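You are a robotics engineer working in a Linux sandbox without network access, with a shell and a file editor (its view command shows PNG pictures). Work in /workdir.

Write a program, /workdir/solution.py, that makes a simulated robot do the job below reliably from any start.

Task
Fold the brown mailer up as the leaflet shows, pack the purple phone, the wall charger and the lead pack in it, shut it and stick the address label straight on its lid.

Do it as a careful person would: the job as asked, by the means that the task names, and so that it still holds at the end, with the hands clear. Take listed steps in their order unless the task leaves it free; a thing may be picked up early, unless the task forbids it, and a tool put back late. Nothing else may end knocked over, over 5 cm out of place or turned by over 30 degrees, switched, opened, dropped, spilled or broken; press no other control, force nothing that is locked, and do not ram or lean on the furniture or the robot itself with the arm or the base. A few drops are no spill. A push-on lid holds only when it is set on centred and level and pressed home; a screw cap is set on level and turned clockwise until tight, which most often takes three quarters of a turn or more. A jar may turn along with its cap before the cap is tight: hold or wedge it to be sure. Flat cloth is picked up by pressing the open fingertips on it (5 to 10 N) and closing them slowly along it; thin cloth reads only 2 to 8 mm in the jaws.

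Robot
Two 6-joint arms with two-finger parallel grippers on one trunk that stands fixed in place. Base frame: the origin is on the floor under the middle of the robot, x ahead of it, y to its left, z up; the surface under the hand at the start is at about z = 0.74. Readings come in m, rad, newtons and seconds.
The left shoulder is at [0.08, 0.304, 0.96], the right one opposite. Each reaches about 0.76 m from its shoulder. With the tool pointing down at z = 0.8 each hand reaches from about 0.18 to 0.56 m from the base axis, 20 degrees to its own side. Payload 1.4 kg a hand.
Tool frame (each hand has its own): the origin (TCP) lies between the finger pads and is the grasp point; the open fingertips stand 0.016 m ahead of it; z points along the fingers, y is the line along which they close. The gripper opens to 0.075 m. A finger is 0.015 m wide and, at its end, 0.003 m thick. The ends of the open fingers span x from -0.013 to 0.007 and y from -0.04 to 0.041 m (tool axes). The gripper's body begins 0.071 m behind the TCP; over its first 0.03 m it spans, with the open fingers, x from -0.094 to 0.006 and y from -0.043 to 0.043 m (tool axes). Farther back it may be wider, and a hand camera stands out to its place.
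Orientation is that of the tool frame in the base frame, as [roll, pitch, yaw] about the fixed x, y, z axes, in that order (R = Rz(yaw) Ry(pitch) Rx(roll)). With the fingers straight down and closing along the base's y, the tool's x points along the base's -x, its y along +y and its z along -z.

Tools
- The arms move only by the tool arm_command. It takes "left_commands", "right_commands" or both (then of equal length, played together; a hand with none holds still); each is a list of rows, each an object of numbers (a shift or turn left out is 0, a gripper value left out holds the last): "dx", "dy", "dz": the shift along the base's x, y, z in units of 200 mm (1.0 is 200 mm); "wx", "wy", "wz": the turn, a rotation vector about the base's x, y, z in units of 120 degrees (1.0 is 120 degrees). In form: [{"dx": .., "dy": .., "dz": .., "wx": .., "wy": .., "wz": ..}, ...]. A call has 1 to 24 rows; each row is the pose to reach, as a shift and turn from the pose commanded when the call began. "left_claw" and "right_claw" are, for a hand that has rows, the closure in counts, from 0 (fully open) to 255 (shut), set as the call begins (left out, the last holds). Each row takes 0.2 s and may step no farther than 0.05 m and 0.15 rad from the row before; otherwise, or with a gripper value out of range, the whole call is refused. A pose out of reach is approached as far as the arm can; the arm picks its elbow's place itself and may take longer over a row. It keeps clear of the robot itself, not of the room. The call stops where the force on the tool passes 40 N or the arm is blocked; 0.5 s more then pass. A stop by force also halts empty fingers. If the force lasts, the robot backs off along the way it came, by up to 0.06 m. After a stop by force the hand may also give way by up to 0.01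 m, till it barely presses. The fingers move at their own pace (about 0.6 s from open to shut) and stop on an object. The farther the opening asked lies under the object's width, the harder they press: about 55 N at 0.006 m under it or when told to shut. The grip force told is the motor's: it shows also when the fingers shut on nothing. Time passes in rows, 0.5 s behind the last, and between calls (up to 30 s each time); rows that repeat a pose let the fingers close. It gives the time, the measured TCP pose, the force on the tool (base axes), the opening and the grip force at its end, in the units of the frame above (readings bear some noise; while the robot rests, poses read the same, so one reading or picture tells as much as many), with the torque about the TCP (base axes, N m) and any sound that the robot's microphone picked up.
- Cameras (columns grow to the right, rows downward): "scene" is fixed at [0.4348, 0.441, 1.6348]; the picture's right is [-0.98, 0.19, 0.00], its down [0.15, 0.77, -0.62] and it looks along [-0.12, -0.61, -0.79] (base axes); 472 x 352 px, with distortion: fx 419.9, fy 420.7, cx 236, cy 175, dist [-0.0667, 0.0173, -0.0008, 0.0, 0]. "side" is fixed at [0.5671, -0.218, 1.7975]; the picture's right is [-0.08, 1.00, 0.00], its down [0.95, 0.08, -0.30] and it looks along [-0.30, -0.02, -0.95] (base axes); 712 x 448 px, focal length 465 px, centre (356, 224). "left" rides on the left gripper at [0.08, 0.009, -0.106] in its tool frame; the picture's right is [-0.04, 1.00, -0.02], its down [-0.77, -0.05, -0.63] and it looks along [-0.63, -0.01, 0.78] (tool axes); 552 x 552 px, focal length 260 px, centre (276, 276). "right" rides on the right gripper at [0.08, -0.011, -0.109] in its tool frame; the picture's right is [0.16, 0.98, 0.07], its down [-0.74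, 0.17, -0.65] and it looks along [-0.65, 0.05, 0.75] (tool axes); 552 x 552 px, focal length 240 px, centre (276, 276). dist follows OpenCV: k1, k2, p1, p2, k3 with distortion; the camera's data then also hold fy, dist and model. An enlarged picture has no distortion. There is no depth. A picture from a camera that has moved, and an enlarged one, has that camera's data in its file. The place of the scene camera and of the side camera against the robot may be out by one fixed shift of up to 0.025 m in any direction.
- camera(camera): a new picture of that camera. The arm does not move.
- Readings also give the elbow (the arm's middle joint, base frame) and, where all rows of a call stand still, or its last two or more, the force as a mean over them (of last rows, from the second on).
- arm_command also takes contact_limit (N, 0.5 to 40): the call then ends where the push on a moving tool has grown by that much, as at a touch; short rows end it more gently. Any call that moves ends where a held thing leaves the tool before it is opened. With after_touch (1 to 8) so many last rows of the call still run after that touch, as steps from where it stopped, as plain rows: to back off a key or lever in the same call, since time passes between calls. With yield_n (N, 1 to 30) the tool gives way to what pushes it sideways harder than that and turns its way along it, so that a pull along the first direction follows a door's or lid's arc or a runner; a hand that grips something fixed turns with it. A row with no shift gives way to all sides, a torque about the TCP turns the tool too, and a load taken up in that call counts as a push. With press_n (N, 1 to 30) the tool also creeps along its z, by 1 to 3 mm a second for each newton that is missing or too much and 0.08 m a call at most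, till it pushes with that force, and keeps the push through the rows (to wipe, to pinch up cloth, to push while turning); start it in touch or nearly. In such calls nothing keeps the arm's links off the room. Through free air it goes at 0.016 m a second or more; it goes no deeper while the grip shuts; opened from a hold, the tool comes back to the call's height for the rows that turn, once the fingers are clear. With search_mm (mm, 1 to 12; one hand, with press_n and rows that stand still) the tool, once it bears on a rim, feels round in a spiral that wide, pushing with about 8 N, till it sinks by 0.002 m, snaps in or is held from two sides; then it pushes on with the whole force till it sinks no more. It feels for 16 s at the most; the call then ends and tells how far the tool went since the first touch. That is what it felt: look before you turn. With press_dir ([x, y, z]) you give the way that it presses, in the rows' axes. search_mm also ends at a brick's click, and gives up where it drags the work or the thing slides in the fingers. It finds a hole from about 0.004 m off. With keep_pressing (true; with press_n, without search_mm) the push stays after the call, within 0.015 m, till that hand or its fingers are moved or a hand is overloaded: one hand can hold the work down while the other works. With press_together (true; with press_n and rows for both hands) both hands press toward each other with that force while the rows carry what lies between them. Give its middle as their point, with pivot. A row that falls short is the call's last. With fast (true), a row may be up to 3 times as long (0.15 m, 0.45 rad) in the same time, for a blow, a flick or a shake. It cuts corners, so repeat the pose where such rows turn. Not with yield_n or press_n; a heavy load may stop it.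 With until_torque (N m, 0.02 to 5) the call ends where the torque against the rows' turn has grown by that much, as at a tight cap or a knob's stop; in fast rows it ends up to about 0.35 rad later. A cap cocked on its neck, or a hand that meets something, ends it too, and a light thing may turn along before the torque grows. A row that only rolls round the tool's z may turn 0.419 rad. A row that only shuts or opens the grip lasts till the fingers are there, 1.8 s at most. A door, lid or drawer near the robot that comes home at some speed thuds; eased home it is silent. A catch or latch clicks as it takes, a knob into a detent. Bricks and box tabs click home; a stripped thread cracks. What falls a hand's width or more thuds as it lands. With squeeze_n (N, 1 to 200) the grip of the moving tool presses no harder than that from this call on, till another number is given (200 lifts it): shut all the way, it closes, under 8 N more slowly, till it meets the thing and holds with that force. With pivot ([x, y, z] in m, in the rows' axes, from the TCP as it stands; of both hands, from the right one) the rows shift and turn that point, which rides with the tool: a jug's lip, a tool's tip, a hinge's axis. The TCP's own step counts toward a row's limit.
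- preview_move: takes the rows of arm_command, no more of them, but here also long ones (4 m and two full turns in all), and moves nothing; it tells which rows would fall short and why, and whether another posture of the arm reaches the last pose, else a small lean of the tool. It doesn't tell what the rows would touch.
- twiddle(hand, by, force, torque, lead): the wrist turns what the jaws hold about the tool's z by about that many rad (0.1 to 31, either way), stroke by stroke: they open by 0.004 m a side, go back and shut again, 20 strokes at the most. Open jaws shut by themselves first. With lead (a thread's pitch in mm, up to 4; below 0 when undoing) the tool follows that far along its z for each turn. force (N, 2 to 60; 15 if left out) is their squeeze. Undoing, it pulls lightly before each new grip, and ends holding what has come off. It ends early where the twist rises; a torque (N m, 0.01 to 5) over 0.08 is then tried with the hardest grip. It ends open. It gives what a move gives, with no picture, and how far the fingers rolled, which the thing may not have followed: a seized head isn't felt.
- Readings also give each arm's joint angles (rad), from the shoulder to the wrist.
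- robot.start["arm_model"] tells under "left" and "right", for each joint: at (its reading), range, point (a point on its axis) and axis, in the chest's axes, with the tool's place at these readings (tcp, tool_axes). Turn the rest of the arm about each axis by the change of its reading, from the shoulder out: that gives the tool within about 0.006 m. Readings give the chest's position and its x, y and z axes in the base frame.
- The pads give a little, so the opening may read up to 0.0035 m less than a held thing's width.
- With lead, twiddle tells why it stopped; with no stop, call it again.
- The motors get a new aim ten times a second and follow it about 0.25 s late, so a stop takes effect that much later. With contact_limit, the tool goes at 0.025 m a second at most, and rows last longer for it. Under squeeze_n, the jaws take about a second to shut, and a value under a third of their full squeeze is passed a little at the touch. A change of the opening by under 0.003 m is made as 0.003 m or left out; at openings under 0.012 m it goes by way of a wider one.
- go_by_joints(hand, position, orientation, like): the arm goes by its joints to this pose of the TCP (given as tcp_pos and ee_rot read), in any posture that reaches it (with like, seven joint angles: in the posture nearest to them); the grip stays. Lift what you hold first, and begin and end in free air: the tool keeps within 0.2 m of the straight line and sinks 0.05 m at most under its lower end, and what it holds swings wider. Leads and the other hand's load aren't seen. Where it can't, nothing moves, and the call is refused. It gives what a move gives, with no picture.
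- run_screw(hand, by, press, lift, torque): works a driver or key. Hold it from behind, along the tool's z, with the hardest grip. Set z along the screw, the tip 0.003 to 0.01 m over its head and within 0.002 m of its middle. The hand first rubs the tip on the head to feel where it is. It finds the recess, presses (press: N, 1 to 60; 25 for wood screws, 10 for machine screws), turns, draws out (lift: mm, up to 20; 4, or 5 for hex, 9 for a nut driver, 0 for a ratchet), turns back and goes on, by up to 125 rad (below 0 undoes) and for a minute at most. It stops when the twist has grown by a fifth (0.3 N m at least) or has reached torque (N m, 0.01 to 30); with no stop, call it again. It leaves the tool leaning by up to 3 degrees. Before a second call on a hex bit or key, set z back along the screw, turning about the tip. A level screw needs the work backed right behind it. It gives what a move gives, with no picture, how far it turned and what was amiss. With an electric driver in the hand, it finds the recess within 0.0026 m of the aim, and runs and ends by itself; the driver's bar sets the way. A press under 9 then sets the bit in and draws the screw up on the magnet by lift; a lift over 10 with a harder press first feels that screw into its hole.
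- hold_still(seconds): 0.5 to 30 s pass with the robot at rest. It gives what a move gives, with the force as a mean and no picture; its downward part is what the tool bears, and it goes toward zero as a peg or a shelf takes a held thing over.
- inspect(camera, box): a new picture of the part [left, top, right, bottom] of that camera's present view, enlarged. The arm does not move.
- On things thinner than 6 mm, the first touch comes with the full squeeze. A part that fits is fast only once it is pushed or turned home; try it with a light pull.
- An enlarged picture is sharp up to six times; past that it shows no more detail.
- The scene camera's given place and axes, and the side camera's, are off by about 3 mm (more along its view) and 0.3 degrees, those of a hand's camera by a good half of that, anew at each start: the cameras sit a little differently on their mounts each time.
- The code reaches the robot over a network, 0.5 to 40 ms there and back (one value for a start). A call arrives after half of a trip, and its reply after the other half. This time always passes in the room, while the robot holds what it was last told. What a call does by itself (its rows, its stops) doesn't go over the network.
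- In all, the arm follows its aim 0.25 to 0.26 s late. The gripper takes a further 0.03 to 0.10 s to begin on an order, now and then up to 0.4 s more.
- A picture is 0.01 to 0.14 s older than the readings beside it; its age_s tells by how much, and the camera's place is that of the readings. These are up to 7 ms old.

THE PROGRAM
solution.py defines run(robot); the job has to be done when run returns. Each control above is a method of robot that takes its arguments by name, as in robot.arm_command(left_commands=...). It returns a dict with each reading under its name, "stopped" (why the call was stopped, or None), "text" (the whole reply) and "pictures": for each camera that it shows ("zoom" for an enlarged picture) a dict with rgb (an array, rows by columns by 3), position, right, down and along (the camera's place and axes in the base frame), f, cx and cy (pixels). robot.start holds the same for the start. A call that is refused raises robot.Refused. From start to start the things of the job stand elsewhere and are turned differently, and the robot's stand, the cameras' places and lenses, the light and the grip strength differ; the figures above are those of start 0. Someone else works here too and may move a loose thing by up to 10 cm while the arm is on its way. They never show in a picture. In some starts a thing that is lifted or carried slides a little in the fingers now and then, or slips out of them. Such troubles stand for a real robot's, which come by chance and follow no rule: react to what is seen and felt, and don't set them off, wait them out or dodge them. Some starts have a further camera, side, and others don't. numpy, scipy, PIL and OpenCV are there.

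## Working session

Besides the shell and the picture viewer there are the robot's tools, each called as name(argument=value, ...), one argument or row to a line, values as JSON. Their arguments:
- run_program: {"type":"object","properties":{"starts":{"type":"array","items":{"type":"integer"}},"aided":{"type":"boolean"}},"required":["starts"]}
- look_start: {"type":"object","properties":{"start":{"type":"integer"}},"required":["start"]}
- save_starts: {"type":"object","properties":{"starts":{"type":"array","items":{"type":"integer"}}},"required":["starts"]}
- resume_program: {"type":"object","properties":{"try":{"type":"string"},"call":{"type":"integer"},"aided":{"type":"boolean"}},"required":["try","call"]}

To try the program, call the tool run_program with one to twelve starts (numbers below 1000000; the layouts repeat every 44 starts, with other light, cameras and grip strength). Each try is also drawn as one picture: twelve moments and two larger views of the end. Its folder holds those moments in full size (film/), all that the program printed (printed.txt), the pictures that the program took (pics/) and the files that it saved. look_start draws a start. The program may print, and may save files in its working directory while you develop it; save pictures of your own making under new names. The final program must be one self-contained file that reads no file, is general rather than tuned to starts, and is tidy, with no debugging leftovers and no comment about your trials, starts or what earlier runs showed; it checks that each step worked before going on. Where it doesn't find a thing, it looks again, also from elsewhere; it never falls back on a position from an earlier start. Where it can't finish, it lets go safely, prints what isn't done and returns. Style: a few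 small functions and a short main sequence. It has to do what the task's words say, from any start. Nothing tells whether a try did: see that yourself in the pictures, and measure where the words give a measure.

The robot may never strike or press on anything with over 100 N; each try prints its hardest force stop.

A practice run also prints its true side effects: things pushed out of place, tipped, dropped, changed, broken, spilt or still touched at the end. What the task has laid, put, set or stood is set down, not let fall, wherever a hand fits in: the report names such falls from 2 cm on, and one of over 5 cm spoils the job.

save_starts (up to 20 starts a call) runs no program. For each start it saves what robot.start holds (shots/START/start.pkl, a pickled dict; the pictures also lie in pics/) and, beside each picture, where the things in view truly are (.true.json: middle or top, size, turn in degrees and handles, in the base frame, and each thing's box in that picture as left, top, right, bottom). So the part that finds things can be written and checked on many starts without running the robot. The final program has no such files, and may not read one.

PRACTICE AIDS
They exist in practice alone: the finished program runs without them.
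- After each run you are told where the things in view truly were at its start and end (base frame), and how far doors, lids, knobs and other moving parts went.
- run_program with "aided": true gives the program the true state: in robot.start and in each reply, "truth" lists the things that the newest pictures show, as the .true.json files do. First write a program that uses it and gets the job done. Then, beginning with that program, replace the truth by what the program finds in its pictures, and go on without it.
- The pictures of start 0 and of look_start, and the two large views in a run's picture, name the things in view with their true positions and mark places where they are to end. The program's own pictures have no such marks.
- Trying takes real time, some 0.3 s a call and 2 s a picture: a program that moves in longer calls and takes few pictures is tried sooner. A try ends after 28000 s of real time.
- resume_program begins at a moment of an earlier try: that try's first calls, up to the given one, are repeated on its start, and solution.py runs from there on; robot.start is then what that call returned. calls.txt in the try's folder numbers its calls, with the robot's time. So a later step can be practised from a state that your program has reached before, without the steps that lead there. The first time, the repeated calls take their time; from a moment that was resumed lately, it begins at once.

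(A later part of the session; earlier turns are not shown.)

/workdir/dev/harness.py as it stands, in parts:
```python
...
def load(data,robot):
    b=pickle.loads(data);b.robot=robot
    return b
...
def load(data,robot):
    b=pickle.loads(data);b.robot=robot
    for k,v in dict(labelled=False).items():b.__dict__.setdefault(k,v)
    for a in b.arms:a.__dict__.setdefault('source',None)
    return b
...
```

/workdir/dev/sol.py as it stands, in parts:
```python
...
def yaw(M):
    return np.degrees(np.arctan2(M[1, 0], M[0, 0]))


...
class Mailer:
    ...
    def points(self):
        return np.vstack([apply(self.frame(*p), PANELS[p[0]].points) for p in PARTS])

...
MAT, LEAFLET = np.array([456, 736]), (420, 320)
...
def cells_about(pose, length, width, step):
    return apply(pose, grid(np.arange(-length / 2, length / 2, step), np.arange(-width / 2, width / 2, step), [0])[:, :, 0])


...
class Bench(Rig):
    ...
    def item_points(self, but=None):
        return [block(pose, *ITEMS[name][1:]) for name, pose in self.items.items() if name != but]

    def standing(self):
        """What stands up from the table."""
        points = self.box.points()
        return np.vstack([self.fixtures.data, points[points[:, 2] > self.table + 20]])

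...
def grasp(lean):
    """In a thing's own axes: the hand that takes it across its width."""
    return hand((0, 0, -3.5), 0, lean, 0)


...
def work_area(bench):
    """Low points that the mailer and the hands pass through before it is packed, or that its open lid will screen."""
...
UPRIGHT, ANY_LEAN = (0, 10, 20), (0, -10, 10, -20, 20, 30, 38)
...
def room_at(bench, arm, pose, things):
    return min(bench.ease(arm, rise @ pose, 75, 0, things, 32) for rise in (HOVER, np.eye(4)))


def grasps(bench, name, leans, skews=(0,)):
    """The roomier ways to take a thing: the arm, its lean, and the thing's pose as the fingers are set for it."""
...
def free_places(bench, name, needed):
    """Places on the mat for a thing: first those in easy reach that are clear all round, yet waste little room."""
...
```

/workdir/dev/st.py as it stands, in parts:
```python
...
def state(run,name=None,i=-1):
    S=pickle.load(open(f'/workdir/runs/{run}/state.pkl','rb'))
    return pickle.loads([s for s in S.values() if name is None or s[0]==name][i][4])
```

```bash
cd /workdir && cat src/6_bench.py; sed -n '/the label/,$p' src/92_lid.py | tail -110
```

```text
# ---------------------------------------------------------------- the work place

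ASIDE = {"lean": 0, "spread": 400}
STANCES = ({}, {"lean": 28, "spread": 160}, ASIDE)


class Bench(Rig):
    """The robot with what it knows of its work place."""

    def __init__(self, robot):
        super().__init__(robot)
        self.cameras = Cameras(self)
        self.box = self.label = self.mat = self.holder = None
        self.items, self.spots, self.packed, self.labelled, self.attempt = {}, {}, [], False, 0
        self.fixtures = cKDTree(np.vstack([block(shift(400, 0, self.table + 70), 500, 1200, 0),
                                           block(shift(590, 0, self.table + 200), 0, 1200, 300)]))

    def item_points(self, but=None):
        return [block(pose, *ITEMS[name][1:]) for name, pose in self.items.items() if name != but]

    def standing(self):
        """What stands up from the table."""
        points = self.box.points()
        return np.vstack([self.fixtures.data, points[points[:, 2] > self.table + 20]])

    def obstacles(self):
        return np.vstack([self.fixtures.data, *self.item_points()] + ([self.box.points()] if self.box else []))

    def ease(self, arm, pose, gap=0, newtons=0, things=None, berth=20):
        """How many mm a pose, pressing down with a force, has to spare: of reach and of room."""
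        q, spare = arm.solve(pose)
        if spare < -30:
            return spare
        centres, radii = arm.balls(q, gap)
        aimed = arm.balls(np.clip(q + arm.levers(q) @ down(newtons) / STIFFNESS, arm.low, arm.high), gap, True)[0]
        free = np.minimum((things or self.fixtures).query(centres)[0] - 5, off_body(aimed) - berth)
        return min(spare, (free - radii).min())

    def inside_mat(self, points):
        """How far points lie inside the mat's edge."""
        return (MAT / 2 - np.abs(apply(inv(self.mat), points)[..., :2])).min(-1)

    def go(self, arm, goal, gap=None):
        self.swing(arm, goal, self.obstacles(), gap)

    def work(self, routes, **options):
        """Moves along routes that are given in the mailer's axes."""
        def placed(stop):
            pose, push = stop if isinstance(stop, tuple) else (stop, NO_PUSH)
            return self.box.pose @ pose, self.box.pose[:3, :3] @ push
        self.move({arm: [placed(stop) for stop in route] for arm, route in routes.items()}, **options)

    def approach(self, goals, gap):
        """Brings hands to poses in the mailer's axes, and follows it if it has moved meanwhile."""
        for _ in range(3):
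            before = self.box.pose
            for arm, goal in goals.items():
                self.go(arm, before @ goal, gap)
            self.measure()
            if apart(before, self.box.pose) < 20:
                return
        raise Trouble("the mailer does not stay put")

    def release(self, *arms, gap=30, retreat=50):
        """Lets go and draws back along the fingers, or more steeply where the reach ends."""
        def way_back(arm):
            ends = [shift(z=retreat * rise) @ arm.goal @ back(retreat * (1 - rise)) for rise in (0, 0.4, 0.8)]
            return [max(ends + [arm.goal], key=lambda end: min(self.ease(arm, end, gap), 5) - 8 * (apart(end, arm.goal) < 1))]
        self.move({arm: [arm.pose] for arm in arms}, settle=0)
        self.grip(max(gap, *(arm.gap + 14 for arm in arms)), *arms, squeeze_n=200)
        self.move({arm: way_back(arm) for arm in arms}, settle=0)
        if self.holder in arms:
            self.holder = None

    def stand_by(self, *arms, lean=12, spread=250):
        """Takes arms up and aside, to where their cameras overlook the table."""
        for arm in arms or self.arms:
            goal = hand((290, -spread * arm.side, 995 + 2.5 * lean), 180 + 25 * arm.side, lean, 180)
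            if apart(arm.goal, goal) > 5:
                self.go(arm, goal, 20)

    def overview(self, afar=False, **stance):
        self.stand_by(**stance)
        return self.cameras.views(block(shift(450, -80, self.table), 750, 1100, 0), afar)

    def measure(self, side=0, **expected):
        """Fits the mailer to new pictures.

        expected gives the angles that some hinges should have by now, on one side or both;
        several angles stand for the ways in which a step may have ended.
        """
        box = self.box
        guesses = np.tile(box.angles, (max(map(np.size, expected.values()), default=1), 1))
        for panel, each in product(expected, [side] if side else [1, -1]):
            guesses[:, part(panel, each)] = expected[panel]
        views = self.cameras.views(np.vstack([Mailer(box.pose, guess).points() for guess in guesses]))
        require(box.track(views, self.table, guesses), "the mailer was lost from sight")


def locate_blank(bench):
    for stance in STANCES:
        score, pose = max((find_blank(view, bench.table) for view in bench.overview(**stance)), key=lambda f: f[0])
        if score > 1.1:
            return pose
    raise Trouble("the flat mailer was not found")


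def sight_blank(cameras, name, blank):
    """Where a camera is against the blank, or None; its colours are balanced on the card."""
    view = cameras.look(name, apply(blank, BLANK) if name in cameras.fixed else None)
    card, mat = (points[view.sees(points)] for points in (apply(blank, BLANK), apply(blank, ROUND_BLANK)))
    if min(len(card), len(mat)) < 100:
        return None
    view.paint(view.palette(card, mat)[0], None)
    seen = fit_blank(view, blank)
    if seen is not None:
        cameras.palettes[name] = view.palette(*(apply(seen @ inv(blank), points) for points in (card, mat)))
        return inv(seen) @ view.pose


def calibrate_on_blank(bench):
    """Looks at the flat blank from many sides to learn where the hands and cameras truly are."""
    cameras, blank, sightings = bench.cameras, locate_blank(bench), []
    before = {name: sight_blank(cameras, name, blank) for name in cameras.fixed}
    views = bench.overview(afar=True)
    bench.fixtures = cKDTree(np.vstack([bench.fixtures.data, find_leaflet(views, find_mat(views, bench.table)[1])]))
    for arm in bench.arms:
        target = (blank @ BLANK_MIDDLE)[:3, 3]
        for pose in sighting_poses(bench, arm, cameras.seats[arm.name], target, bench.obstacles()):
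            with suppress(Trouble):
                bench.go(arm, pose, 4)
            eye = sight_blank(cameras, arm.name, blank)
            if eye is not None:
                sightings.append((arm, arm.links, eye))
        bench.stand_by(arm)
    blank, misfits = calibrate(cameras, sightings, blank) if sightings else (blank, [])
    good = [arm for (arm, _, _), misfit in zip(sightings, misfits) if misfit < 3]
    require(min(map(good.count, bench.arms)) > 5, "the arms could not be calibrated")
    cameras.trusted = list(cameras.carriers)
    for name in cameras.fixed:
        eye = sight_blank(cameras, name, blank)
        if eye is not None:
            require(before[name] is None or apart(inv(before[name]), inv(eye)) < 12, "the mailer has been moved")
            cameras.fixes[name] = inv(cameras.seats[name]) @ blank @ eye
            cameras.trusted.append(name)
    bench.box, bench.table = Mailer(blank), blank[2, 3]


def map_room(bench):
    """Finds the mat and the label, and notes what must not be touched: the feeder and the leaflet behind the mat."""
    views = bench.overview(lean=0)
    for stance in STANCES:
        views += bench.overview(**stance)
        mat_score, mat = find_mat(views, bench.table)
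        feeder_score, about = find_feeder(views, mat)
        score, label = find_label(views, about, 170)
        if mat_score > 0.3 and feeder_score > 1 and score > (0.4 if stance is ASIDE else 0.7):
            feeder = block(label @ shift(0, 41, -LABEL_HEIGHT / 2), 120, 118, LABEL_HEIGHT)
            bench.mat, bench.label = mat, label
            bench.fixtures = cKDTree(np.vstack([feeder, block(label, 60, 85, 0), find_leaflet(views, mat)]))
            return
    raise Trouble("the mat and the label were not found")


def spot_item(bench, views, name, cells, before):
    """Seeks a thing on the mat or the blank, else beside them near where it was.

    Notes its pose and returns whether it was found; less proof is asked the nearer it lies to its last place.
    """
    def is_backed(points, leeway):
        return (bench.inside_mat(points) > -leeway) | (distance(points, bench.box.points()) < 12)

    cells = cells * LEVEL + (bench.table + 8) * UP
    free = distance(cells, np.vstack([bench.fixtures.data, *bench.item_points(but=name)])) > 15
    moved = 0 if before is None else norm(cells - before[:3, 3], axis=2)
    score, pose = find_item(views, name, cells, (free & is_backed(cells, 10)) * np.where(moved < 125, 1, 0.75), "thing")
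    found = score > (0.22 if before is not None and apart(before, pose, 0) < 10 else 0.35)
    if before is not None and not (found and is_backed(pose[:3, 3], 5)):
        score, pose = find_item(views, name, cells, free & (moved < 125))
        found = score > (0.15 if name == "phone" else 0.4)
    if found:
        bench.items[name] = pose
    return found


def find_items(bench):
    """Finds the things that are still to be packed."""
    views, before, cells = [], bench.items, cells_about(bench.mat, *MAT + 300, 3)
    for stance in STANCES:
        views += bench.overview(**stance)
        bench.items = {}
        missing = [name for name in ITEMS
                   if name not in bench.packed and not spot_item(bench, views, name, cells, before.get(name))]
        bench.items = before | bench.items
        if not missing:
            return
    raise Trouble("not found: " + ", ".join(missing))


# ---------------------------------------------------------------- the label

def spot_label(bench, about, size):
    """The score and pose of the label in new pictures, given about where it should be."""
    return find_label(bench.cameras.views(block(about, size, size, 0)), about, size)


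def take_label(bench):
    """Pinches the label's overhanging end and lifts it off the feeder; returns how the hand is turned against it."""
    def route(way):
        deeper = bench.label @ shift(y=2 + abs(way[0]) / 25 + 4 * (bench.attempt % 3))
        return ([bench.label @ label_hold(*way, *stop) for stop in ((-45, 15), (-25, 2))]
                + [deeper @ label_hold(*way, *stop) for stop in ((0, 3), (3, 10), (0, 50), (-15, 90))])

    arm, card = bench.right, cKDTree(bench.box.points())
    ways = [(*way, elevation) for elevation in (35, 45)
            for way in ((0, 0), (20, 0), (-20, 0), (20, 180), (40, 0), (40, 180), (-40, 0), (52, 0), (52, 180))]
    for _ in range(3):
        way = max(ways, key=lambda way: min(8, *(bench.ease(arm, pose, 28, things=card) for pose in route(way))))
        bench.go(arm, route(way)[0], 28)
        score, label = spot_label(bench, bench.label, 200)
        if score > 0.3 and apart(bench.label, label, 40 * (score > 0.7)) < 12:
            break
        map_room(bench)
    else:
        raise Trouble("the label is not on the feeder")
    bench.label = label if score > 0.7 else bench.label
    stops = route(way)
    bench.move({arm: stops[1:3]}, speed=40, settle=2)
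    bench.move({arm: [stops[3]]}, speed=20, gap=17)
    for gap in (13, 6, 0):
        bench.grip(gap, arm, settle=1)
    arm.load, arm.source = np.insert(block(inv(label_hold(*way[:2], 0)), 50, 75, 0, step=25), 3, 8, 1), stops[2]
    bench.move({arm: stops[4:]}, speed=40)
    return way[:2]


def label_slip(bench, way):
    """How the label has shifted in the fingers, in its own axes; it droops a little there."""
    (left, right), seat = bench.arms, bench.cameras.seats["left"]
    expected = right.pose @ inv(label_hold(*way, 0)) @ turn(X_AXIS, -5, (0, -20, 0))
    score, seen = spot_label(bench, expected, 170)
    if score < 0.6:
        lookouts = sighting_poses(bench, left, seat, expected[:3, 3], bench.obstacles())
        for pose in sorted(lookouts, key=lambda pose: -(inv(expected) @ pose @ seat)[2, 3])[:3]:
            if score < 0.6:
                bench.go(left, pose, 4)
                score, seen = max((score, seen), spot_label(bench, expected, 170), key=lambda found: found[0])
        bench.stand_by(left, **ASIDE)
    if score > 0.5:
        return inv(expected) @ seen
    if spot_label(bench, bench.label, 200)[0] > 0.6:
        right.source = None
        raise Trouble("the label stayed on the feeder")
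    return np.eye(4)


def lay_label(bench, way):
    """The right hand lowers the label onto the lid, far end first, and lets go once the left one has dabbed it down."""
    left, right = bench.arms
    stops = [label_hold(*way, *stop) for stop in ((32, 15, 74), (32, 15, 39), (30, 6, 24), (30, 1, 10))]
    bench.approach({right: LABEL_PLACE @ stops[0]}, None)
    right.load = NO_LOAD
    place = LABEL_PLACE @ inv(label_slip(bench, way))
    bench.labelled, right.source = True, None
    bench.work({right: [place @ stop for stop in stops]}, speed=40)
    bench.go(left, bench.box.pose @ dab(-1, 10, 25, 100), 1)
    bench.work({left: [dab(-1, 30, 25, 72), (dab(-1, 30, 25, 63), down(5))]}, speed=40, settle=4)
    bench.grip(12, right)
    clear = shift(0, -31, 4) @ place @ stops[-1]
    bench.work({right: [clear]}, speed=30)
    bench.work({right: [shift(90, 0, 46) @ clear], left: [dab(-1, 30, 25, 80)]})


def stick_label(bench):
    if not bench.labelled:
        bench.stand_by(bench.left, **ASIDE)
        lay_label(bench, take_label(bench))
    bench.stand_by(bench.right)
    bench.approach({bench.left: dab(-1, 30, 10, 90)}, 1)
    for x, y in ((30, -5), (15, -30), (45, -30), (45, 30), (15, 30)):
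        bench.work({bench.left: [dab(-1, x, y, 80), (dab(-1, x, y, 63), down(4))]}, speed=50, settle=2)
        bench.work({bench.left: [dab(-1, x, y, 80)]}, settle=0)
    bench.stand_by(**ASIDE)
    bench.measure()
    score, label = spot_label(bench, bench.box.pose @ LABEL_PLACE, 220)
    require(score > 0.4 and apart(bench.box.pose @ LABEL_PLACE, label, 100) < 25, "the label is not straight on the lid")
```

```bash
cd /workdir && grep -vE '^#' runs/127_start505/log.txt | cut -c1-170 | head -40; ls runs/127_start505; grep -c '^#' runs/127_start505/log.txt
```

```text
cal 18 1.2 4.2 W [-12.4  -3.5   6.4]
== #48 calibrate_on_blank t94 [288 -2 -57] 
== #58 map_room t104 [288 -2 -57] 
== #58 find_items t104 [288 -2 -57] 
== #58 plan_spots t104 [288 -2 -57] 
TROUBLE in raise_front_wall 217 Trouble: the phone could not be put aside
TROUBLE in raise_front_wall 321 Trouble: the phone could not be put aside
TROUBLE in raise_front_wall 426 Trouble: the phone could not be put aside
TROUBLE in raise_front_wall 519 Trouble: the phone could not be put aside
TROUBLE in raise_front_wall 618 Trouble: the phone could not be put aside
TROUBLE in raise_front_wall 714 Trouble: the phone could not be put aside
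GAVE UP folding the mailer
END t1196 phone 92 -2 9 -120 | pack 284 -246 7 174 | charg 382 -262 7 -67 | label 390 -141 74 -15 | 0 0 -0 0 0 0 0 0 0 0 0 0 0 -0 0 0
== #723 JOBS t1196 [319 88 -58] 
cal48.pkl
calls.txt
film
film.png
log.txt
looks.pkl
new
pics
printed.txt
solution.py
state.pkl
337
```

```bash
cd /workdir && grep -E 'moved' runs/127_start505/log.txt | cut -c1-150 | head -24; ./last 505 58 135 127 | head -50
```

```text
#120 moved purple phone 247 202 760
#62 LABEL4 0.89 e-1 11 -2
== #58 map_room t104 [288 -2 -57] 
#66 ITEM6 phone 0.45 e-8 0 -0
#66 ITEM7 lead 0.75 e-0 7 -2
#66 ITEM8 charg 0.84 e-8 6 -2
== #58 find_items t104 [288 -2 -57] 
== #58 plan_spots t104 [288 -2 -57] 
#72 ITEM9 phone 0.52 e-8 -2 -3
#73 carry8 |l g75/0 f0 0 -1 p-259 81 5
#74 carry11 |l g48/15 f0 0 1 p-259 81 3
#75 carry13 |l g48/14 f0 0 2 p-256 85 35
#77 carry17 |l g48/14 f0 0 -2 p-135 2 5
#78 carry19 |l g62/0 f0 0 -2 p-135 2 5
#79 carry20 |l g62/0 f0 0 -1 p-134 3 39
#86 ITEM10 charg 0.49 e-10 5 -2
#87 carry8 |r g75/0 f1 -1 1 p-176 177 4
#88 carry11 |r g44/0 f-1 1 -1 p-175 178 5
#89 carry11 |r g34/16 f0 -1 0 p-178 181 7
#90 carry13 |r g34/16 f0 0 0 p-175 178 35
#94 carry17 |r g34/17 f0 3 -7 p314 -196 6
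#95 carry19 |r g48/0 f0 2 -4 p316 -195 3
#96 carry20 |r g48/0 f0 -1 2 p317 -191 37
#103 ITEM11 lead 0.72 e-0 5 -2
#104 carry8 |l g75/0 f0 0 0 p-82 213 6
#105 carry11 |l g47/13 f0 0 0 p-81 214 4
#106 carry13 |l g47/12 f0 0 1 p-78 215 38
#108 carry17 |l g47/12 f1 0 -3 p213 -181 -0
#109 carry19 |l g61/0 f1 -1 -3 p214 -177 -0
#110 carry20 |l g61/0 f0 0 -1 p221 -178 42
#118 slide_alon20 LOOK12 [288 -2 -57] : e0 0 -2 q0.89 ~
#119 slide_alon22 |l g0/40 f0 1 -7 p-59 148 -1|r g0/44 f1 1 -6 p122 -42 -3
#120 slide_alon23 [320 88 -58] |l g0/40 f-2 1 -6 p-61 159 -1|r g0/44 f-1 2 -8 p116 -36 -2
#121 slide_alon25 |l g0/40 f-1 0 -7 p-60 158 -1|r g0/44 f0 2 -8 p116 -37 -3
#122 slide_alon26 |l g0/40 f0 0 0 p-59 160 35|r g0/44 f0 0 0 p115 -38 31
#126 slide_alon28 LOOK13 [320 88 -58] : e2 -0 -2 q0.92 ~
#132 ITEM14 phone 0.57 e4 5 -3
#133 carry8 |l g75/0 f0 0 -1 p-131 3 5
#134 carry11 |l g48/15 f0 0 1 p-132 4 4
#135 carry13 |l g48/16 f0 0 2 p-128 6 36
```

View /workdir/runs/127_start505/film.png

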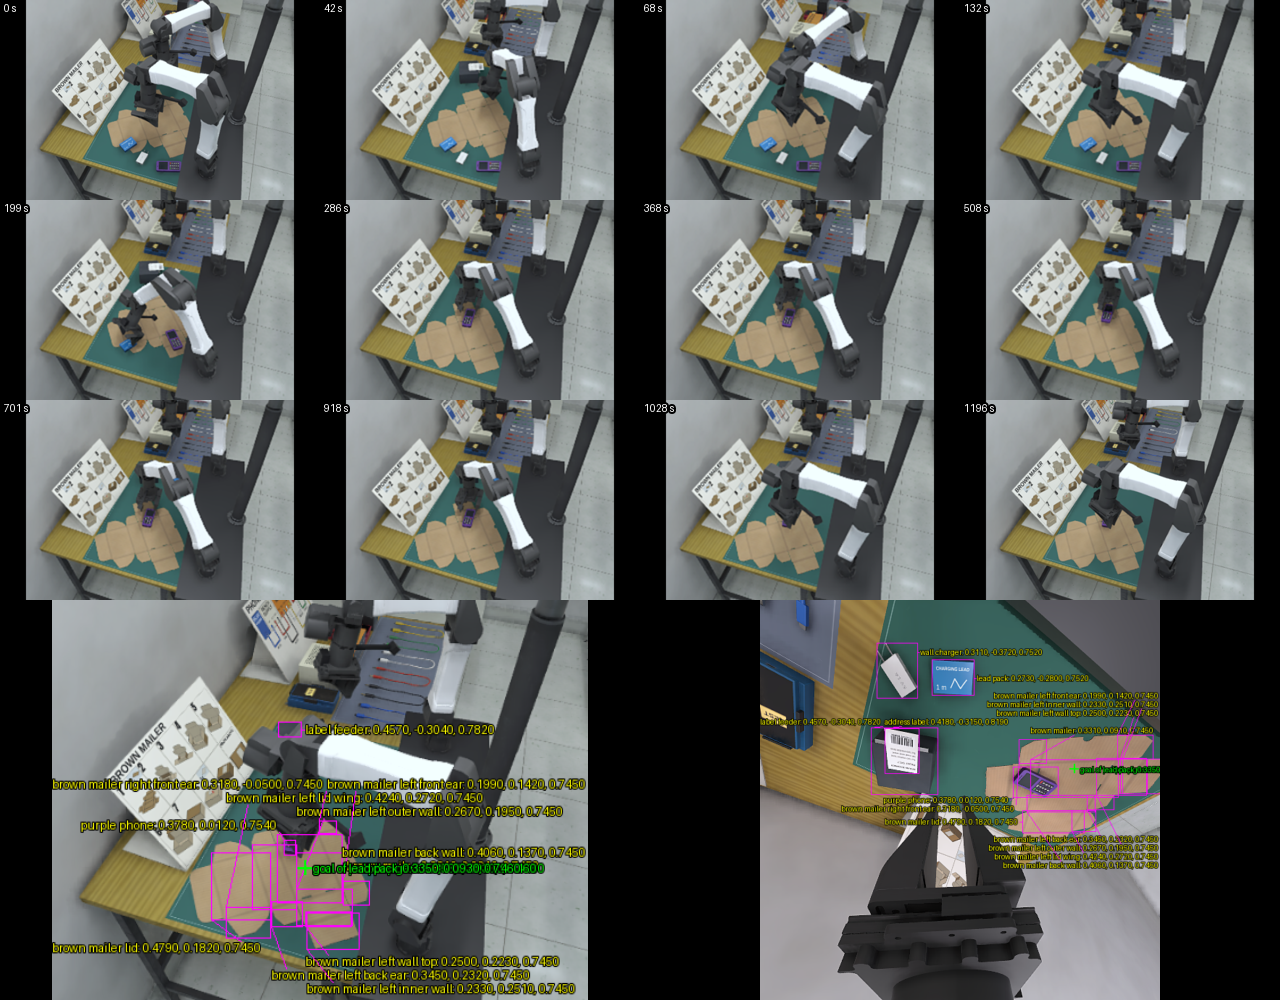

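```bash
cd /workdir && cat dev/st.py; ./last 505 135 217 127 | grep -E 'carry(8|17)' | head -14; cat > /tmp/a.py <<'E'
from st import *
import pickle
d=pickle.load(open('/workdir/runs/127_start505/state.pkl','rb'))
print(d.keys() if isinstance(d,dict) else type(d))
E
./py /tmp/a.py
```

```text
from harness import *
import sol
def state(run,name=None,i=-1):
    S=pickle.load(open(f'/workdir/runs/{run}/state.pkl','rb'))
    return pickle.loads([s for s in S.values() if name is None or s[0]==name][i][4])
#137 carry17 |l g48/15 f1 0 -1 p96 -5 3
#146 carry8 |l g75/0 f0 0 0 p94 -6 4
#150 carry17 |l g48/14 f1 0 -3 p96 -5 5
#159 carry8 |l g75/0 f0 0 0 p94 -5 4
#163 carry17 |l g48/16 f1 0 -3 p96 -4 5
#172 carry8 |l g75/0 f0 0 0 p93 -4 5
#176 carry17 |l g48/16 f1 0 -2 p96 -5 3
#185 carry8 |l g75/0 f0 0 -2 p95 -4 5
#189 carry17 |l g48/16 f0 0 0 p96 -4 1
#198 carry8 |l g75/0 f0 0 -1 p96 -6 5
#202 carry17 |l g48/16 f0 0 -2 p96 -5 4
#211 carry8 |l g75/0 f0 0 -1 p94 -6 4
#215 carry17 |l g48/16 f1 0 -2 p95 -4 4
dict_keys([(94.0, 0.2872, 0.2505, 1.043, 0.2857, -0.25, 1.0435), (103.8, 0.2929, 0.2544, 1.0353, 0.3084, -0.2349, 1.045), (379.8, 0.3822, 0.0067, 0.8068, 0.3129, -0.4039, 1.0114), (533.4, 0.3835, 0.0088, 0.8076, 0.3108, -0.404, 1.0128), (700.6, 0.384, 0.0082, 0.809, 0.3113, -0.4045, 1.0119), (859.2, 0.3822, 0.01, 0.8064, 0.312, -0.4039, 1.0121), (1020.3, 0.3838, 0.0069, 0.8091, 0.3116, -0.4035, 1.0123), (1182.2, 0.3821, 0.0065, 0.8096, 0.3119, -0.4041, 1.0118), (1195.6, 0.2925, 0.2564, 1.0368, 0.3078, -0.2351, 1.0449)])
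```

```bash
cd /workdir && ./build; cat > /tmp/a.py <<'E'
from st import *
import pickle
from sol import *
d=pickle.load(open('/workdir/runs/127_start505/state.pkl','rb'))
print([s[0] for s in d.values()])
b=state('127_start505','trouble',0)
later=work_area(b); needed=np.vstack([later,b.box.points()])
print({k:(np.round(v[:2,3]),round(yaw(v))) for k,v in b.items.items()})
print({k:(np.round(v[:2,3]).tolist(),round(yaw(v))) for k,v in b.spots.items()})
print('mat',np.round(b.mat[:2,3]),yaw(b.mat),MAT)
P=free_places(b,'phone',needed); print(len(P),[(np.round(p[:2,3]).tolist(),round(yaw(p))) for p in P[:20]])
ways=grasps(b,'phone',ANY_LEAN); print([(a.name,l,round(yaw(p))) for a,l,p in ways])
things=cKDTree(b.standing())
for p in P[:20]:
    print(np.round(p[:2,3]),round(yaw(p)),[round(max(room_at(b,a,p@grasp(l),things) for l in ANY_LEAN)) for a in b.arms])
import cv2
img=np.full((700,1100,3),255,np.uint8)
def px(p): return (int(550-p[1]),int(700-p[0]))
for p in cells_about(b.mat,*MAT,6).reshape(-1,3): cv2.circle(img,px(p),3,(200,255,200),-1)
for p in needed: cv2.circle(img,px(p),2,(60,120,180),-1)
for p in b.fixtures.data: cv2.circle(img,px(p),2,(0,0,0),-1)
for q in b.item_points():
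    for p in q: cv2.circle(img,px(p),2,(255,0,0),-1)
for p in P: cv2.circle(img,px(p[:3,3]),3,(0,0,255),-1)
cv2.imwrite('/tmp/m.png',cv2.resize(img,None,fx=.7,fy=.7,interpolation=cv2.INTER_AREA))
E
./py /tmp/a.py
```

```text
['calibrate_on_blank', 'plan_spots', 'trouble', 'trouble', 'trouble', 'trouble', 'trouble', 'trouble', 'JOBS']
{'charger': (array([ 302., -374.]), -126), 'lead pack': (array([ 255., -284.]), 114), 'phone': (array([370.,   0.]), 90)}
{'front lift': ([322.0, 87.0], -60), 'front crease': ([280.0, 100.0], -75), 'back lift': ([280.0, 60.0], -75), 'back crease': ([330.0, 40.0], -80), 'left ears': ([360.0, 20.0], -85), 'left flap': ([370.0, 20.0], -85), 'left roll': ([340.0, 20.0], -110), 'right ears': ([350.0, 80.0], -90), 'right flap': ([370.0, 120.0], -90), 'packing': ([370.0, 40.0], -90), 'lid': ([380.0, 20.0], -90)}
mat [340. -50.] -5.9999999999939995 [456 736]
658 [([167.0, -50.0], -96), ([167.0, -50.0], 84), ([180.0, -65.0], -96), ([180.0, -65.0], 84), ([166.0, -64.0], 84), ([166.0, -64.0], -96), ([155.0, -35.0], -96), ([155.0, -35.0], 84), ([156.0, -21.0], 84), ([156.0, -21.0], -96), ([153.0, -48.0], -96), ([153.0, -48.0], 84), ([178.0, -79.0], -96), ([178.0, -79.0], 84), ([171.0, -8.0], -66), ([171.0, -8.0], 114), ([169.0, -36.0], 84), ([169.0, -36.0], -96), ([152.0, -62.0], 84), ([152.0, -62.0], -96)]
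[('left', 0, 90), ('right', 0, -90), ('left', -10, 90), ('right', -10, -90), ('left', 10, 90), ('right', 10, -90), ('left', 20, 90), ('right', 20, -90), ('left', 30, 90), ('right', 30, -90), ('left', 38, 90), ('right', 38, -90)]
[167. -50.] -96 [-113, -45]
[167. -50.] 84 [-43, -134]
[180. -65.] -96 [-110, -45]
[180. -65.] 84 [-38, -112]
[166. -64.] 84 [-43, -127]
[166. -64.] -96 [-118, -45]
[155. -35.] -96 [-116, -45]
[155. -35.] 84 [-45, -153]
[156. -21.] 84 [-45, -158]
[156. -21.] -96 [-110, -45]
[153. -48.] -96 [-121, -45]
[153. -48.] 84 [-45, -148]
[178. -79.] -96 [-115, -45]
[178. -79.] 84 [-39, -103]
[171.  -8.] -66 [-197, -43]
[171.  -8.] 114 [-34, -41]
[169. -36.] 84 [-43, -140]
[169. -36.] -96 [-107, -45]
[152. -62.] 84 [-45, -142]
[152. -62.] -96 [-126, -45]
```

View /tmp/m.png

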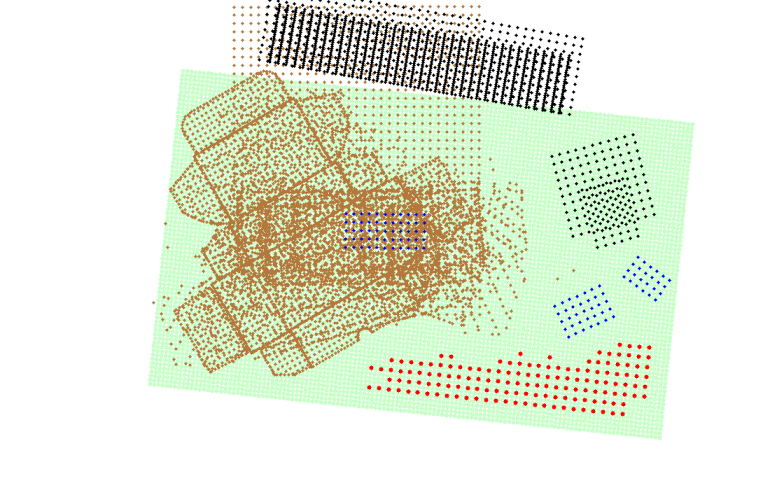

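```bash
cd /workdir && grep -nE 'take_label|LABEL|TROUBLE|moved' runs/127_start497/log.txt | sed -E 's/^[0-9]+://; s/ +/ /g' | cut -c1-170 | head -60; ./show LABEL_HEIGHT find_label | head -60; grep -n 'LABEL_' src/5_survey.py | head
```

```text
#62 LABEL4 0.72 e1 -1 -2
#556 moved purple phone 385 -4 750
#556 moved wall charger 388 -0 782
#556 moved lead pack 386 -0 766
#697 LABEL76 0.91 e1 -3 -1
#698 stick_lab/take_label21 |r g28/0 f1 0 1 p405 -216 76
#699 stick_lab/take_label22 |r g17/0 f1 0 1 p404 -215 82
#700 stick_lab/take_label24 |r g13/0 f0 0 0 p403 -214 83
#701 stick_lab/take_label24 |r g6/0 f0 0 0 p403 -215 84
#702 stick_lab/take_label24 |r g0/40 f0 0 0 p405 -213 84
#703 stick_lab/take_label26 |r g0/40 f-1 0 -1 p418 -224 164
#713 LABEL78 0.30 e296 -55 -23
#718 LABEL79 0.30 e277 -93 -16
#724 LABEL80 0.29 e302 -99 -16
#729 LABEL81 0.28 e302 -99 -16
#734 LABEL82 0.70 e1 -3 1
TROUBLE in stick_label 730 Trouble: the label stayed on the feeder
#757 LABEL85 0.94 e1 -3 -0
#758 moved black banana plug 281 -658 746
#769 LABEL88 0.76 e-0 0 -0
#774 LABEL89 0.90 e1 3 1
#775 stick_lab/take_label21 |r g28/0 f0 -3 -3 p390 -119 88
#776 stick_lab/take_label22 |r g17/0 f-1 0 0 p391 -134 88
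#777 stick_lab/take_label24 |r g13/0 f0 0 0 p389 -138 85
#778 stick_lab/take_label24 |r g6/0 f1 0 0 p389 -136 85
#779 stick_lab/take_label24 |r g0/41 f0 0 0 p388 -136 84
#780 stick_lab/take_label26 |r g0/41 f1 -1 -1 p371 -129 163
#790 LABEL91 0.35 e245 -138 -11
#795 LABEL92 0.31 e261 -89 -11
#801 LABEL93 0.00 e339 188 -44
#806 LABEL94 0.00 e339 188 -44
#811 LABEL95 0.92 e-1 2 -0
TROUBLE in stick_label 807 Trouble: the label stayed on the feeder
#833 LABEL98 0.90 e2 2 -0
#834 stick_lab/take_label21 |r g28/0 f1 -5 -5 p393 -115 87
#835 stick_lab/take_label22 |r g17/0 f0 0 -1 p392 -140 87
#836 stick_lab/take_label24 |r g13/0 f0 0 0 p390 -141 86
#837 stick_lab/take_label24 |r g6/0 f0 0 0 p390 -140 85
#838 stick_lab/take_label24 |r g0/41 f0 0 0 p390 -140 85
#839 stick_lab/take_label26 |r g0/41 f0 -1 0 p374 -135 163
#849 LABEL100 0.28 e289 -72 -17
#854 LABEL101 0.33 e262 -93 -9
#860 LABEL102 0.00 e342 187 -44
#865 LABEL103 0.00 e342 187 -44
#870 LABEL104 0.90 e-1 2 1
TROUBLE in stick_label 866 Trouble: the label stayed on the feeder
#892 LABEL107 0.88 e1 3 1
#893 stick_lab/take_label21 |r g28/0 f0 0 0 p370 -120 86
TROUBLE in stick_label 893 Trouble: stopped in row 8 (right hand): the force on the tool passed its limit at 40 N (the readings are from after the stop); the commanded po
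#917 LABEL110 0.89 e2 2 -0
#918 stick_lab/take_label21 |r g28/0 f1 -4 -4 p392 -116 87
#919 stick_lab/take_label22 |r g17/0 f-1 0 0 p392 -135 87
#920 stick_lab/take_label24 |r g13/0 f0 0 0 p390 -137 86
#921 stick_lab/take_label24 |r g6/0 f0 0 0 p389 -137 85
#922 stick_lab/take_label24 |r g0/41 f0 0 0 p390 -136 85
#923 stick_lab/take_label26 |r g0/41 f1 -1 -1 p374 -130 164
#933 LABEL112 0.28 e286 -75 -16
#938 LABEL113 0.34 e262 -91 -9
#944 LABEL114 0.00 e340 189 -44
#949 LABEL115 0.00 e340 189 -44
def find_label(views, about, size):
    """The score and exact pose of the label near a pose, by the view that shows it best."""
    (label, margin), cells = label_shape(), cells_about(about, size, size, 1.2)
    band = surroundings(label, 1, 7)
    return max((match(cells, from_above([view], "white", cells), margin, band, range(-30, 31)) for view in views),
               key=lambda found: found[0])

8:LABEL_HEIGHT, LABEL_PLACE = 75, shift(30, 0, 64)
105:    cells = cells_about(mat @ shift(z=LABEL_HEIGHT), *MAT + 240, 3)
```

```bash
cd /workdir && cat dev/see.py; ./py dev/see.py 127_start497 76 0123 500 3; sed -n 1,200p dev/harness.py | cut -c1-220
```

```text
# ./py dev/see.py RUN look,look [cams] [width]: the looks' pictures with the true (green) model drawn on
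from harness import *
def overlay(v,box,im,col,k):
    for p in PARTS:
        P=box.rim(*p)[:,0];ok=box.trace(v.eye,P,PARTS)[0]<3
        for x in v.project(P[ok]):cv2.circle(im,tuple(np.int32((x+.5)*k*16)),12,col,-1,cv2.LINE_AA,4)
def see(run,looks,cams=None,w=330,boxes=None,cols=5):
    run=glob.glob(f'/workdir/runs/{run}*')[0].split('/')[-1];L=looks_of(run);ims=[]
    for i in looks:
        for j,v in enumerate(views_of(run,L[i])):
            if cams and str(j) not in cams:continue
            im=np.uint8(np.clip((v.rgb-8)/255,0,1)**.8*255)[:,:,::-1];k=w/max(im.shape[:2]);im=cv2.resize(im,None,fx=k,fy=k,interpolation=cv2.INTER_AREA)
            if boxes:overlay(v,boxes[i],im,(0,0,255),k)
            ims.append(np.pad(im,((0,w-im.shape[0]),(0,w-im.shape[1]),(0,0))))
    cols=min(cols,len(ims));ims+=[0*ims[0]]*(-len(ims)%cols);cv2.imwrite('/tmp/m.png',np.vstack([np.hstack(ims[i:i+cols]) for i in range(0,len(ims),cols)]))
if __name__=='__main__':a=sys.argv+[None]*3;see(a[1],eval(a[2]+','),a[3],int(a[4] or 330),cols=int(a[5] or 4))
# dev harness: logging against the truth, state saving for resumes
import sys,os,re,pickle,glob,time,copy,traceback
import numpy as np,sol
from sol import *
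np.set_printoptions(precision=1,suppress=True,linewidth=220)
TN={'front':'front wall','back':'back wall','lid':'lid','tuck':'tuck flap','wing':'%s lid wing','outer':'%s outer wall','top':'%s wall top','inner':'%s inner wall','front_ear':'%s front ear','back_ear':'%s back ear'}
AB={'front':'F','back':'B','lid':'L','tuck':'T','wing':'w','outer':'o','top':'t','inner':'i','front_ear':'fe','back_ear':'be'}
NAMES=[None]+['brown mailer '+TN[p].replace('%s','right' if s>0 else 'left') for p,s in PARTS[1:]]
SHORT=[None]+[('' if p in SPINE else 'r' if s>0 else 'l')+AB[p] for p,s in PARTS[1:]]
class G:sights=[];peek=();cheat=True;calls=0;pics=0;truth={};stamp={};shown=np.zeros(len(PARTS));W=np.zeros(3);t=0;key=None;bench=None;verbose=True;looks=[];states={}
def tpose(n='brown mailer'):
    t=G.truth.get(n);return None if t is None else shift(*np.array(t['centre'])*1e3+G.W)@turn(UP,t['yaw'])
def tangles():return np.array([0]+[G.truth.get(n,{}).get('now',0) for n in NAMES[1:]],float)
def fmt(v):return ' '.join(f'{x:.0f}' for x in v)
def tstate():
    a=tangles();m=G.truth.get('brown mailer')
    if not m:return ''
    o=f"[{fmt(tpose()[:2,3])} {m['yaw']:.0f}"+(f" t{m['tilt']}" if m.get('tilt',0)>1 else '')+'] '
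    for i in range(1,len(a)):
        if abs(a[i]-G.shown[i])>2.5:o+=f'{SHORT[i]}={a[i]:.0f} ';G.shown[i]=a[i]
    return o
def where():
    f=[f for f in traceback.extract_stack() if f.filename.endswith("sol.py") and f.lineno>STEP0 and hasattr(sol,f.name)];return '.'.join(x.name[:9] for x in f[-2:-1])+(f"/{f[-1].name[:10]}{f[-1].lineno-getattr(getattr(so
STEP0=sol.locate_blank.__code__.co_firstlineno
def key(r):return (r['t'],*r['left_tcp_pos'],*r['right_tcp_pos'])
class Robot:
    def __init__(s,r):s.r=r;s.start=r.start;s.Refused=r.Refused;s.note(r.start)
    def note(s,r):
        for t in r.get('truth',[]):
            o=G.truth.get(t['name'])
            if o and 'mailer' not in t['name'] and norm(np.subtract(o['centre'],t['centre']))>(.0015 if 'label' in t['name'] else .006) and not re.search('carry|label|rake',where()):print('MOVED',G.calls,t['name'],fmt(np
        for t in r.get('truth',[]):G.truth[t['name']]=t;G.stamp[t['name']]=G.calls
        if 't' in r:G.t=r['t'];G.key=key(r);G.moved=G.calls
    def __getattr__(s,k):
        def f(**o):
            G.calls+=1;r=getattr(s.r,k)(**o);s.note(r)
            for p in r.get('pictures',{}).values():p['n']=G.pics;G.pics+=1
            if k not in('inspect','camera'):
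                for l in r['text'].split('\n'):
                    if not re.match(r'(stops so far|t:|left_|right_|chest|(left|right) joints allow)',l):print('  !',re.sub(r'.*arm can: ','reach: ',l)[:130])
            return r
        return f
def wrap(owner,name):
    def deco(g):
        f=getattr(owner,name);setattr(owner,name,lambda *a,**k:g(f,*a,**k))
    return deco
@wrap(View,'__init__')
def _(f,self,picture,pose,tint,balls):
    f(self,picture,pose,tint,balls);self.args=({k:v for k,v in picture.items() if k!='rgb'},pose,tint,balls)
def peek(b):
    # dev only: an extra picture to refresh the truth
    if G.peek and b.box and any(p in where() for p in G.peek):b.cameras.look(b.cameras.fixed[-1],b.box.points())
@wrap(Rig,'play')
def _(f,self,paths,*a,**k):
    arms=list(paths)
    try:f(self,paths,*a,**k)
    finally:
        if self.mat is not None and 'label' not in where():
            for x,p in paths.items():
                m=min((self.fixtures.query(c)[0]-r).min() for q,_ in p for c,r in[x.balls(q,x.gap)])
                if m<8:print(f'NEAR {G.calls} {where()} {m:.0f}')
        peek(self);old=G.__dict__.get('line');s=tstate();free=any(x.name=='swing' for x in traceback.extract_stack());G.line=s.split(']')[0]+'] '
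        if G.verbose and self.box and not(free and s==old):
            print(f"#{G.calls} {where()}{' go' if free else ''} {s[len(old):] if old and s.startswith(old) else s}"+''.join(f"|{a.name[0]} g{a.gap:.0f}/{a.squeeze:.0f} f{fmt(self.box.pose[:3,:3].T@a.force)} p{fmt(apply(i
def keep(kind,views,**o):
    G.looks.append(dict(kind=kind,views=[v.args for v in views],truth=copy.deepcopy(G.truth),fresh={n for n,c in G.stamp.items() if c>G.calls-len(views)},W=G.W,call=G.calls,where=where(),**o));pickle.dump(G.looks,open('l
def boxerr(box,fresh):
    if 'brown mailer' not in G.truth:return f'[{fmt(box.pose[:2,3])} {yaw(box.pose):.0f}] {fmt(box.angles[1:])}'
    T=tpose();e=box.angles-tangles()
    return (f"e{fmt(box.pose[:2,3]-T[:2,3])} {(yaw(box.pose)-yaw(T)+180)%360-180:.0f} " if 'brown mailer' in fresh else '')+' '.join(f'{SHORT[i]}{e[i]:+.0f}' for i in range(1,len(e)) if abs(e[i])>4 and NAMES[i] in fresh)
if hasattr(Mailer,'track'):
  @wrap(Mailer,'track')
  def _(f,self,views,*a):
    keep('track',views,box=(self.pose,self.angles.copy()),args=a);t=time.process_time();r=f(self,views,*a)
    print(f"#{G.calls} {where()} LOOK{len(G.looks)-1} {tstate()}: {boxerr(self,G.looks[-1]['fresh'])} q{r:.2f} ~"+' '.join(f'{SHORT[i]}{self.angles[i]:.0f}' for i in range(1,len(PARTS)) if NAMES[i] not in G.looks[-1]['fr
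    fresh=G.looks[-1]['fresh']
    if G.cheat and 'brown mailer' in fresh:
        T=shift(*tpose()[:2,3],a[0])@turn(UP,yaw(tpose()));A=np.where([n in fresh for n in NAMES],tangles(),self.angles)
        if apart(T,self.pose)>8 or r<.3:self.pose=T;r=1;print(' CHEAT',end='')
        self.angles=np.where(np.abs(A-self.angles)>5,A,self.angles)
    print();return r
@wrap(Bench,'overview')
def _(f,self,**k):
    v=f(self,**k);keep('overview',v,table=self.table,box=self.box and (self.box.pose,self.box.angles));return v
ITN={'phone':('purple phone',90),'lead pack':('lead pack',0),'charger':('wall charger',0),'label':('address label',0)}
def iterr(n,P):
    T=tpose(ITN[n][0])
    return fmt([*P[:2,3],yaw(P)]) if T is None else 'e'+fmt([*apply(inv(P),T[:3,3])[:2],(yaw(P)-yaw(T)-ITN[n][1]+90)%180-90])
@wrap(sol,'find_item')
def _(f,views,name,*a):
    s,P=f(views,name,*a);keep('item',views,name=name,pose=P);print(f"#{G.calls} ITEM{len(G.looks)-1} {name[:5]} {s:.2f} {iterr(name,P)}");return s,P
@wrap(sol,"find_label")
def _(f,views,*a):
    s,P=f(views,*a);keep('label',views,pose=P);print(f"#{G.calls} LABEL{len(G.looks)-1} {s:.2f} {iterr('label',P)}");return s,P
@wrap(sol,'calibrate')
def _(f,cameras,sightings,blank):
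    B,e=f(cameras,sightings,blank);G.W=np.zeros(3);T=tpose()
    if T is not None:G.W=B[:3,3]+(0,0,.8)-T[:3,3]
    print('cal',len(e),f'{np.median(e):.1f} {e.max():.1f} W',G.W);return B,e
def save(bench,name):
    r=bench.robot;bench.robot=None;G.states[G.key]=(name,G.moved,G.W,copy.deepcopy(G.truth),pickle.dumps(bench));bench.robot=r;pickle.dump(G.states,open('state.pkl','wb'))
def load(data,robot):
    b=pickle.loads(data);b.robot=robot
    return b
def begin(robot):
    sys.stdout=open('log.txt','w',buffering=1);now=robot.start;robot=Robot(robot)
    if now['t']==0:
        if re.search(r'start2\d\d$',os.getcwd()):now['pictures'].pop('side',0)
        b=Bench(robot)
        for p in b.cameras.first.values():p['rgb']=np.zeros(p['rgb'].shape[:2]+(0,))
        return b
    st=re.search(r'start(\d+)',os.getcwd()).group(1);far=lambda k:np.abs(np.subtract(k,key(now)))@[1,*[300]*6];best=9e9
    for f in sorted(glob.glob(f'/workdir/runs/*_start{st}/looks.pkl')+glob.glob(f'/workdir/runs/*_start{st}/new'))[::-1]:
        f=os.path.dirname(f)+'/state.pkl'
        if not os.path.exists(f):continue
        d=pickle.load(open(f,'rb'));k=min(d,key=far);best=min(best,far(k))
        if far(k)<4:
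            name,G.calls,G.W,tr,data=d[k];G.moved=G.calls;G.truth={**tr,**G.truth};print('resumed',f.split('/')[-2],name,G.calls,round(far(k),2));b=load(data,robot);b.take(now);return b
    raise SystemExit(f'NO STATE {best}')
PREP='calibrate_on_blank;map_room;find_items;plan_spots'
ALL='PREP;bring_blank;raise_front_wall;raise_back_wall;fold_left_side;fold_right_side;pack;fold_wings;fold_tuck;tuck_in;press_lid;stick_label'
def steps(robot,text):
    text=text.replace('ALL',ALL).replace('PREP',PREP);b=begin(robot);open('new','w')
    try:
        for s in text.split(';'):
            s=s.strip();name,*args=s.split(' ',1);t=time.time()
            eval(f"{name}(b,{''.join(args)})",vars(sol),dict(b=b));save(b,s);print(f'== #{G.moved} {s} t{G.t:.0f} {tstate()}')
    except Trouble as e:print('TROUBLE',G.moved,e);save(b,'trouble')
    except Exception:print(traceback.format_exc()[-700:])
def views_of(run,look):
    fs=sorted((f for f in glob.glob(f'/workdir/runs/{run}/pics/*.png') if '/000_' not in f),key=lambda f:int(os.path.basename(f).split('_')[0]))
    return [View(dict(p,rgb=cv2.imread(fs[p['n']])[:,:,::-1]),*a) for p,*a in look['views']]
def looks_of(run):return pickle.load(open(f'/workdir/runs/{run}/looks.pkl','rb'))
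def load(data,robot):
    b=pickle.loads(data);b.robot=robot
    for k,v in dict(labelled=False).items():b.__dict__.setdefault(k,v)
    for a in b.arms:a.__dict__.setdefault('source',None)
    return b
def verdict():
    if 'brown mailer' not in G.truth:return
    B=inv(tpose());o=[]
    for n in('purple phone','lead pack','wall charger','address label'):
        if n in G.truth:P=B@tpose(n);o.append(f"{n.split()[-1][:5]} {fmt([*P[:3,3],yaw(P)])}"+(f" t{G.truth[n]['tilt']}" if G.truth[n].get('tilt',0)>3 else ''))
    print('END',f't{G.t:.0f}',' | '.join(o),'|',fmt(tangles()[1:]))
def JOBS(b,first=0,last=9):
    # the real main sequence, with a saved state after each step
    def logged(f):
        def g(b):
            try:f(b)
            except (Trouble,b.robot.Refused):print('TROUBLE in',f.__name__,G.moved,end=' ');save(b,'trouble');raise
            save(b,f.__name__);print(f'== #{G.moved} {f.__name__} t{G.t:.0f} {tstate()}')
        return g
    for name,fs in list(JOB.items())[first:last]:
        if not achieve(b,tuple(map(logged,fs))):print('GAVE UP',name);break
    verdict()
sol.JOBS=JOBS
_load=load
def load(data,robot):
    b=_load(data,robot)
    if b.box:b.box.__dict__.setdefault('latched',b.__dict__.get('latched',[]))
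    return b
@wrap(sol,'calibrate')
def _(f,cameras,sightings,blank):
    r=cameras.rig.robot;cameras.rig.robot=None
    pickle.dump((cameras,sightings,blank,G.__dict__.get('sights')),open(f'cal{G.calls}.pkl','wb'));cameras.rig.robot=r;G.sights=[]
    return f(cameras,sightings,blank)
@wrap(sol,'fit_blank')
def _(f,view,pose):
    P=f(view,pose);G.sights.append((view.args,pose,P,[(a.q,a.aim,a.wanted) for a in G.bench.arms] if G.bench else None));return P
@wrap(sol,'locate_blank')
def _(f,b):
    G.bench=b;return f(b)
def EXP(b,name):
    exec(open(f'/workdir/dev/{name}.py').read(),{**globals(),**vars(sol),'bench':b,'G':G})
sol.EXP=EXP
def wall(side):
    a=tangles();o,t,i=(a[part(p,side)] for p in('outer','top','inner'));P=apply(fold('inner',o,t,i),(219.4,0,MID))
    return f"o{o:.1f} t{t:.1f} i{i:.1f} tab {P[0]:.1f} {P[2]:.1f} fe{a[part('front_ear',side)]:.1f} be{a[part('back_ear',side)]:.1f}"
_views_of=views_of
def views_of(run,look):
    # older runs saved a bare tint
    look=dict(look,views=[(p,P,t if isinstance(t,tuple) else(t,None),b) for p,P,t,b in look['views']]);V=_views_of(run,look)
    for v in V:
        if v.mat is None:m=v.shows('mat')>.5;z=chroma_of(v.tones[m]);z=z[abs(z)>.25];v.mat=np.median(z.real)+1j*np.median(z.imag) if len(z)>99 else None
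    return V
_load2=load
def load(data,robot):
    b=_load2(data,robot);C=b.cameras
    if not hasattr(C,'palettes'):C.palettes={n:(t,None) for n,t in C.tints.items()}
    return b
_begin=begin
def begin(robot):
    # /workdir/dev/force = "run statename": borrow that state for a resume in mid-step
    f='/workdir/dev/force'
    if not os.path.exists(f) or robot.start['t']==0:return _begin(robot)
    run,name=open(f).read().split(None,1);sys.stdout=open('log.txt','w',buffering=1);now=robot.start;robot=Robot(robot)
    _,G.calls,G.W,tr,data=[v for v in pickle.load(open(f'/workdir/runs/{run}/state.pkl','rb')).values() if v[0]==name.strip()][-1]
    G.moved=G.calls;G.truth={**tr,**G.truth};b=load(data,robot);old=[a.q for a in b.arms];b.take(now)
    for a,q in zip(b.arms,old):
        if np.abs(a.q-q).max()>.05:a.wanted=a.aim=a.q;a.push=NO_PUSH;b.restate(a,a.tcp)
```

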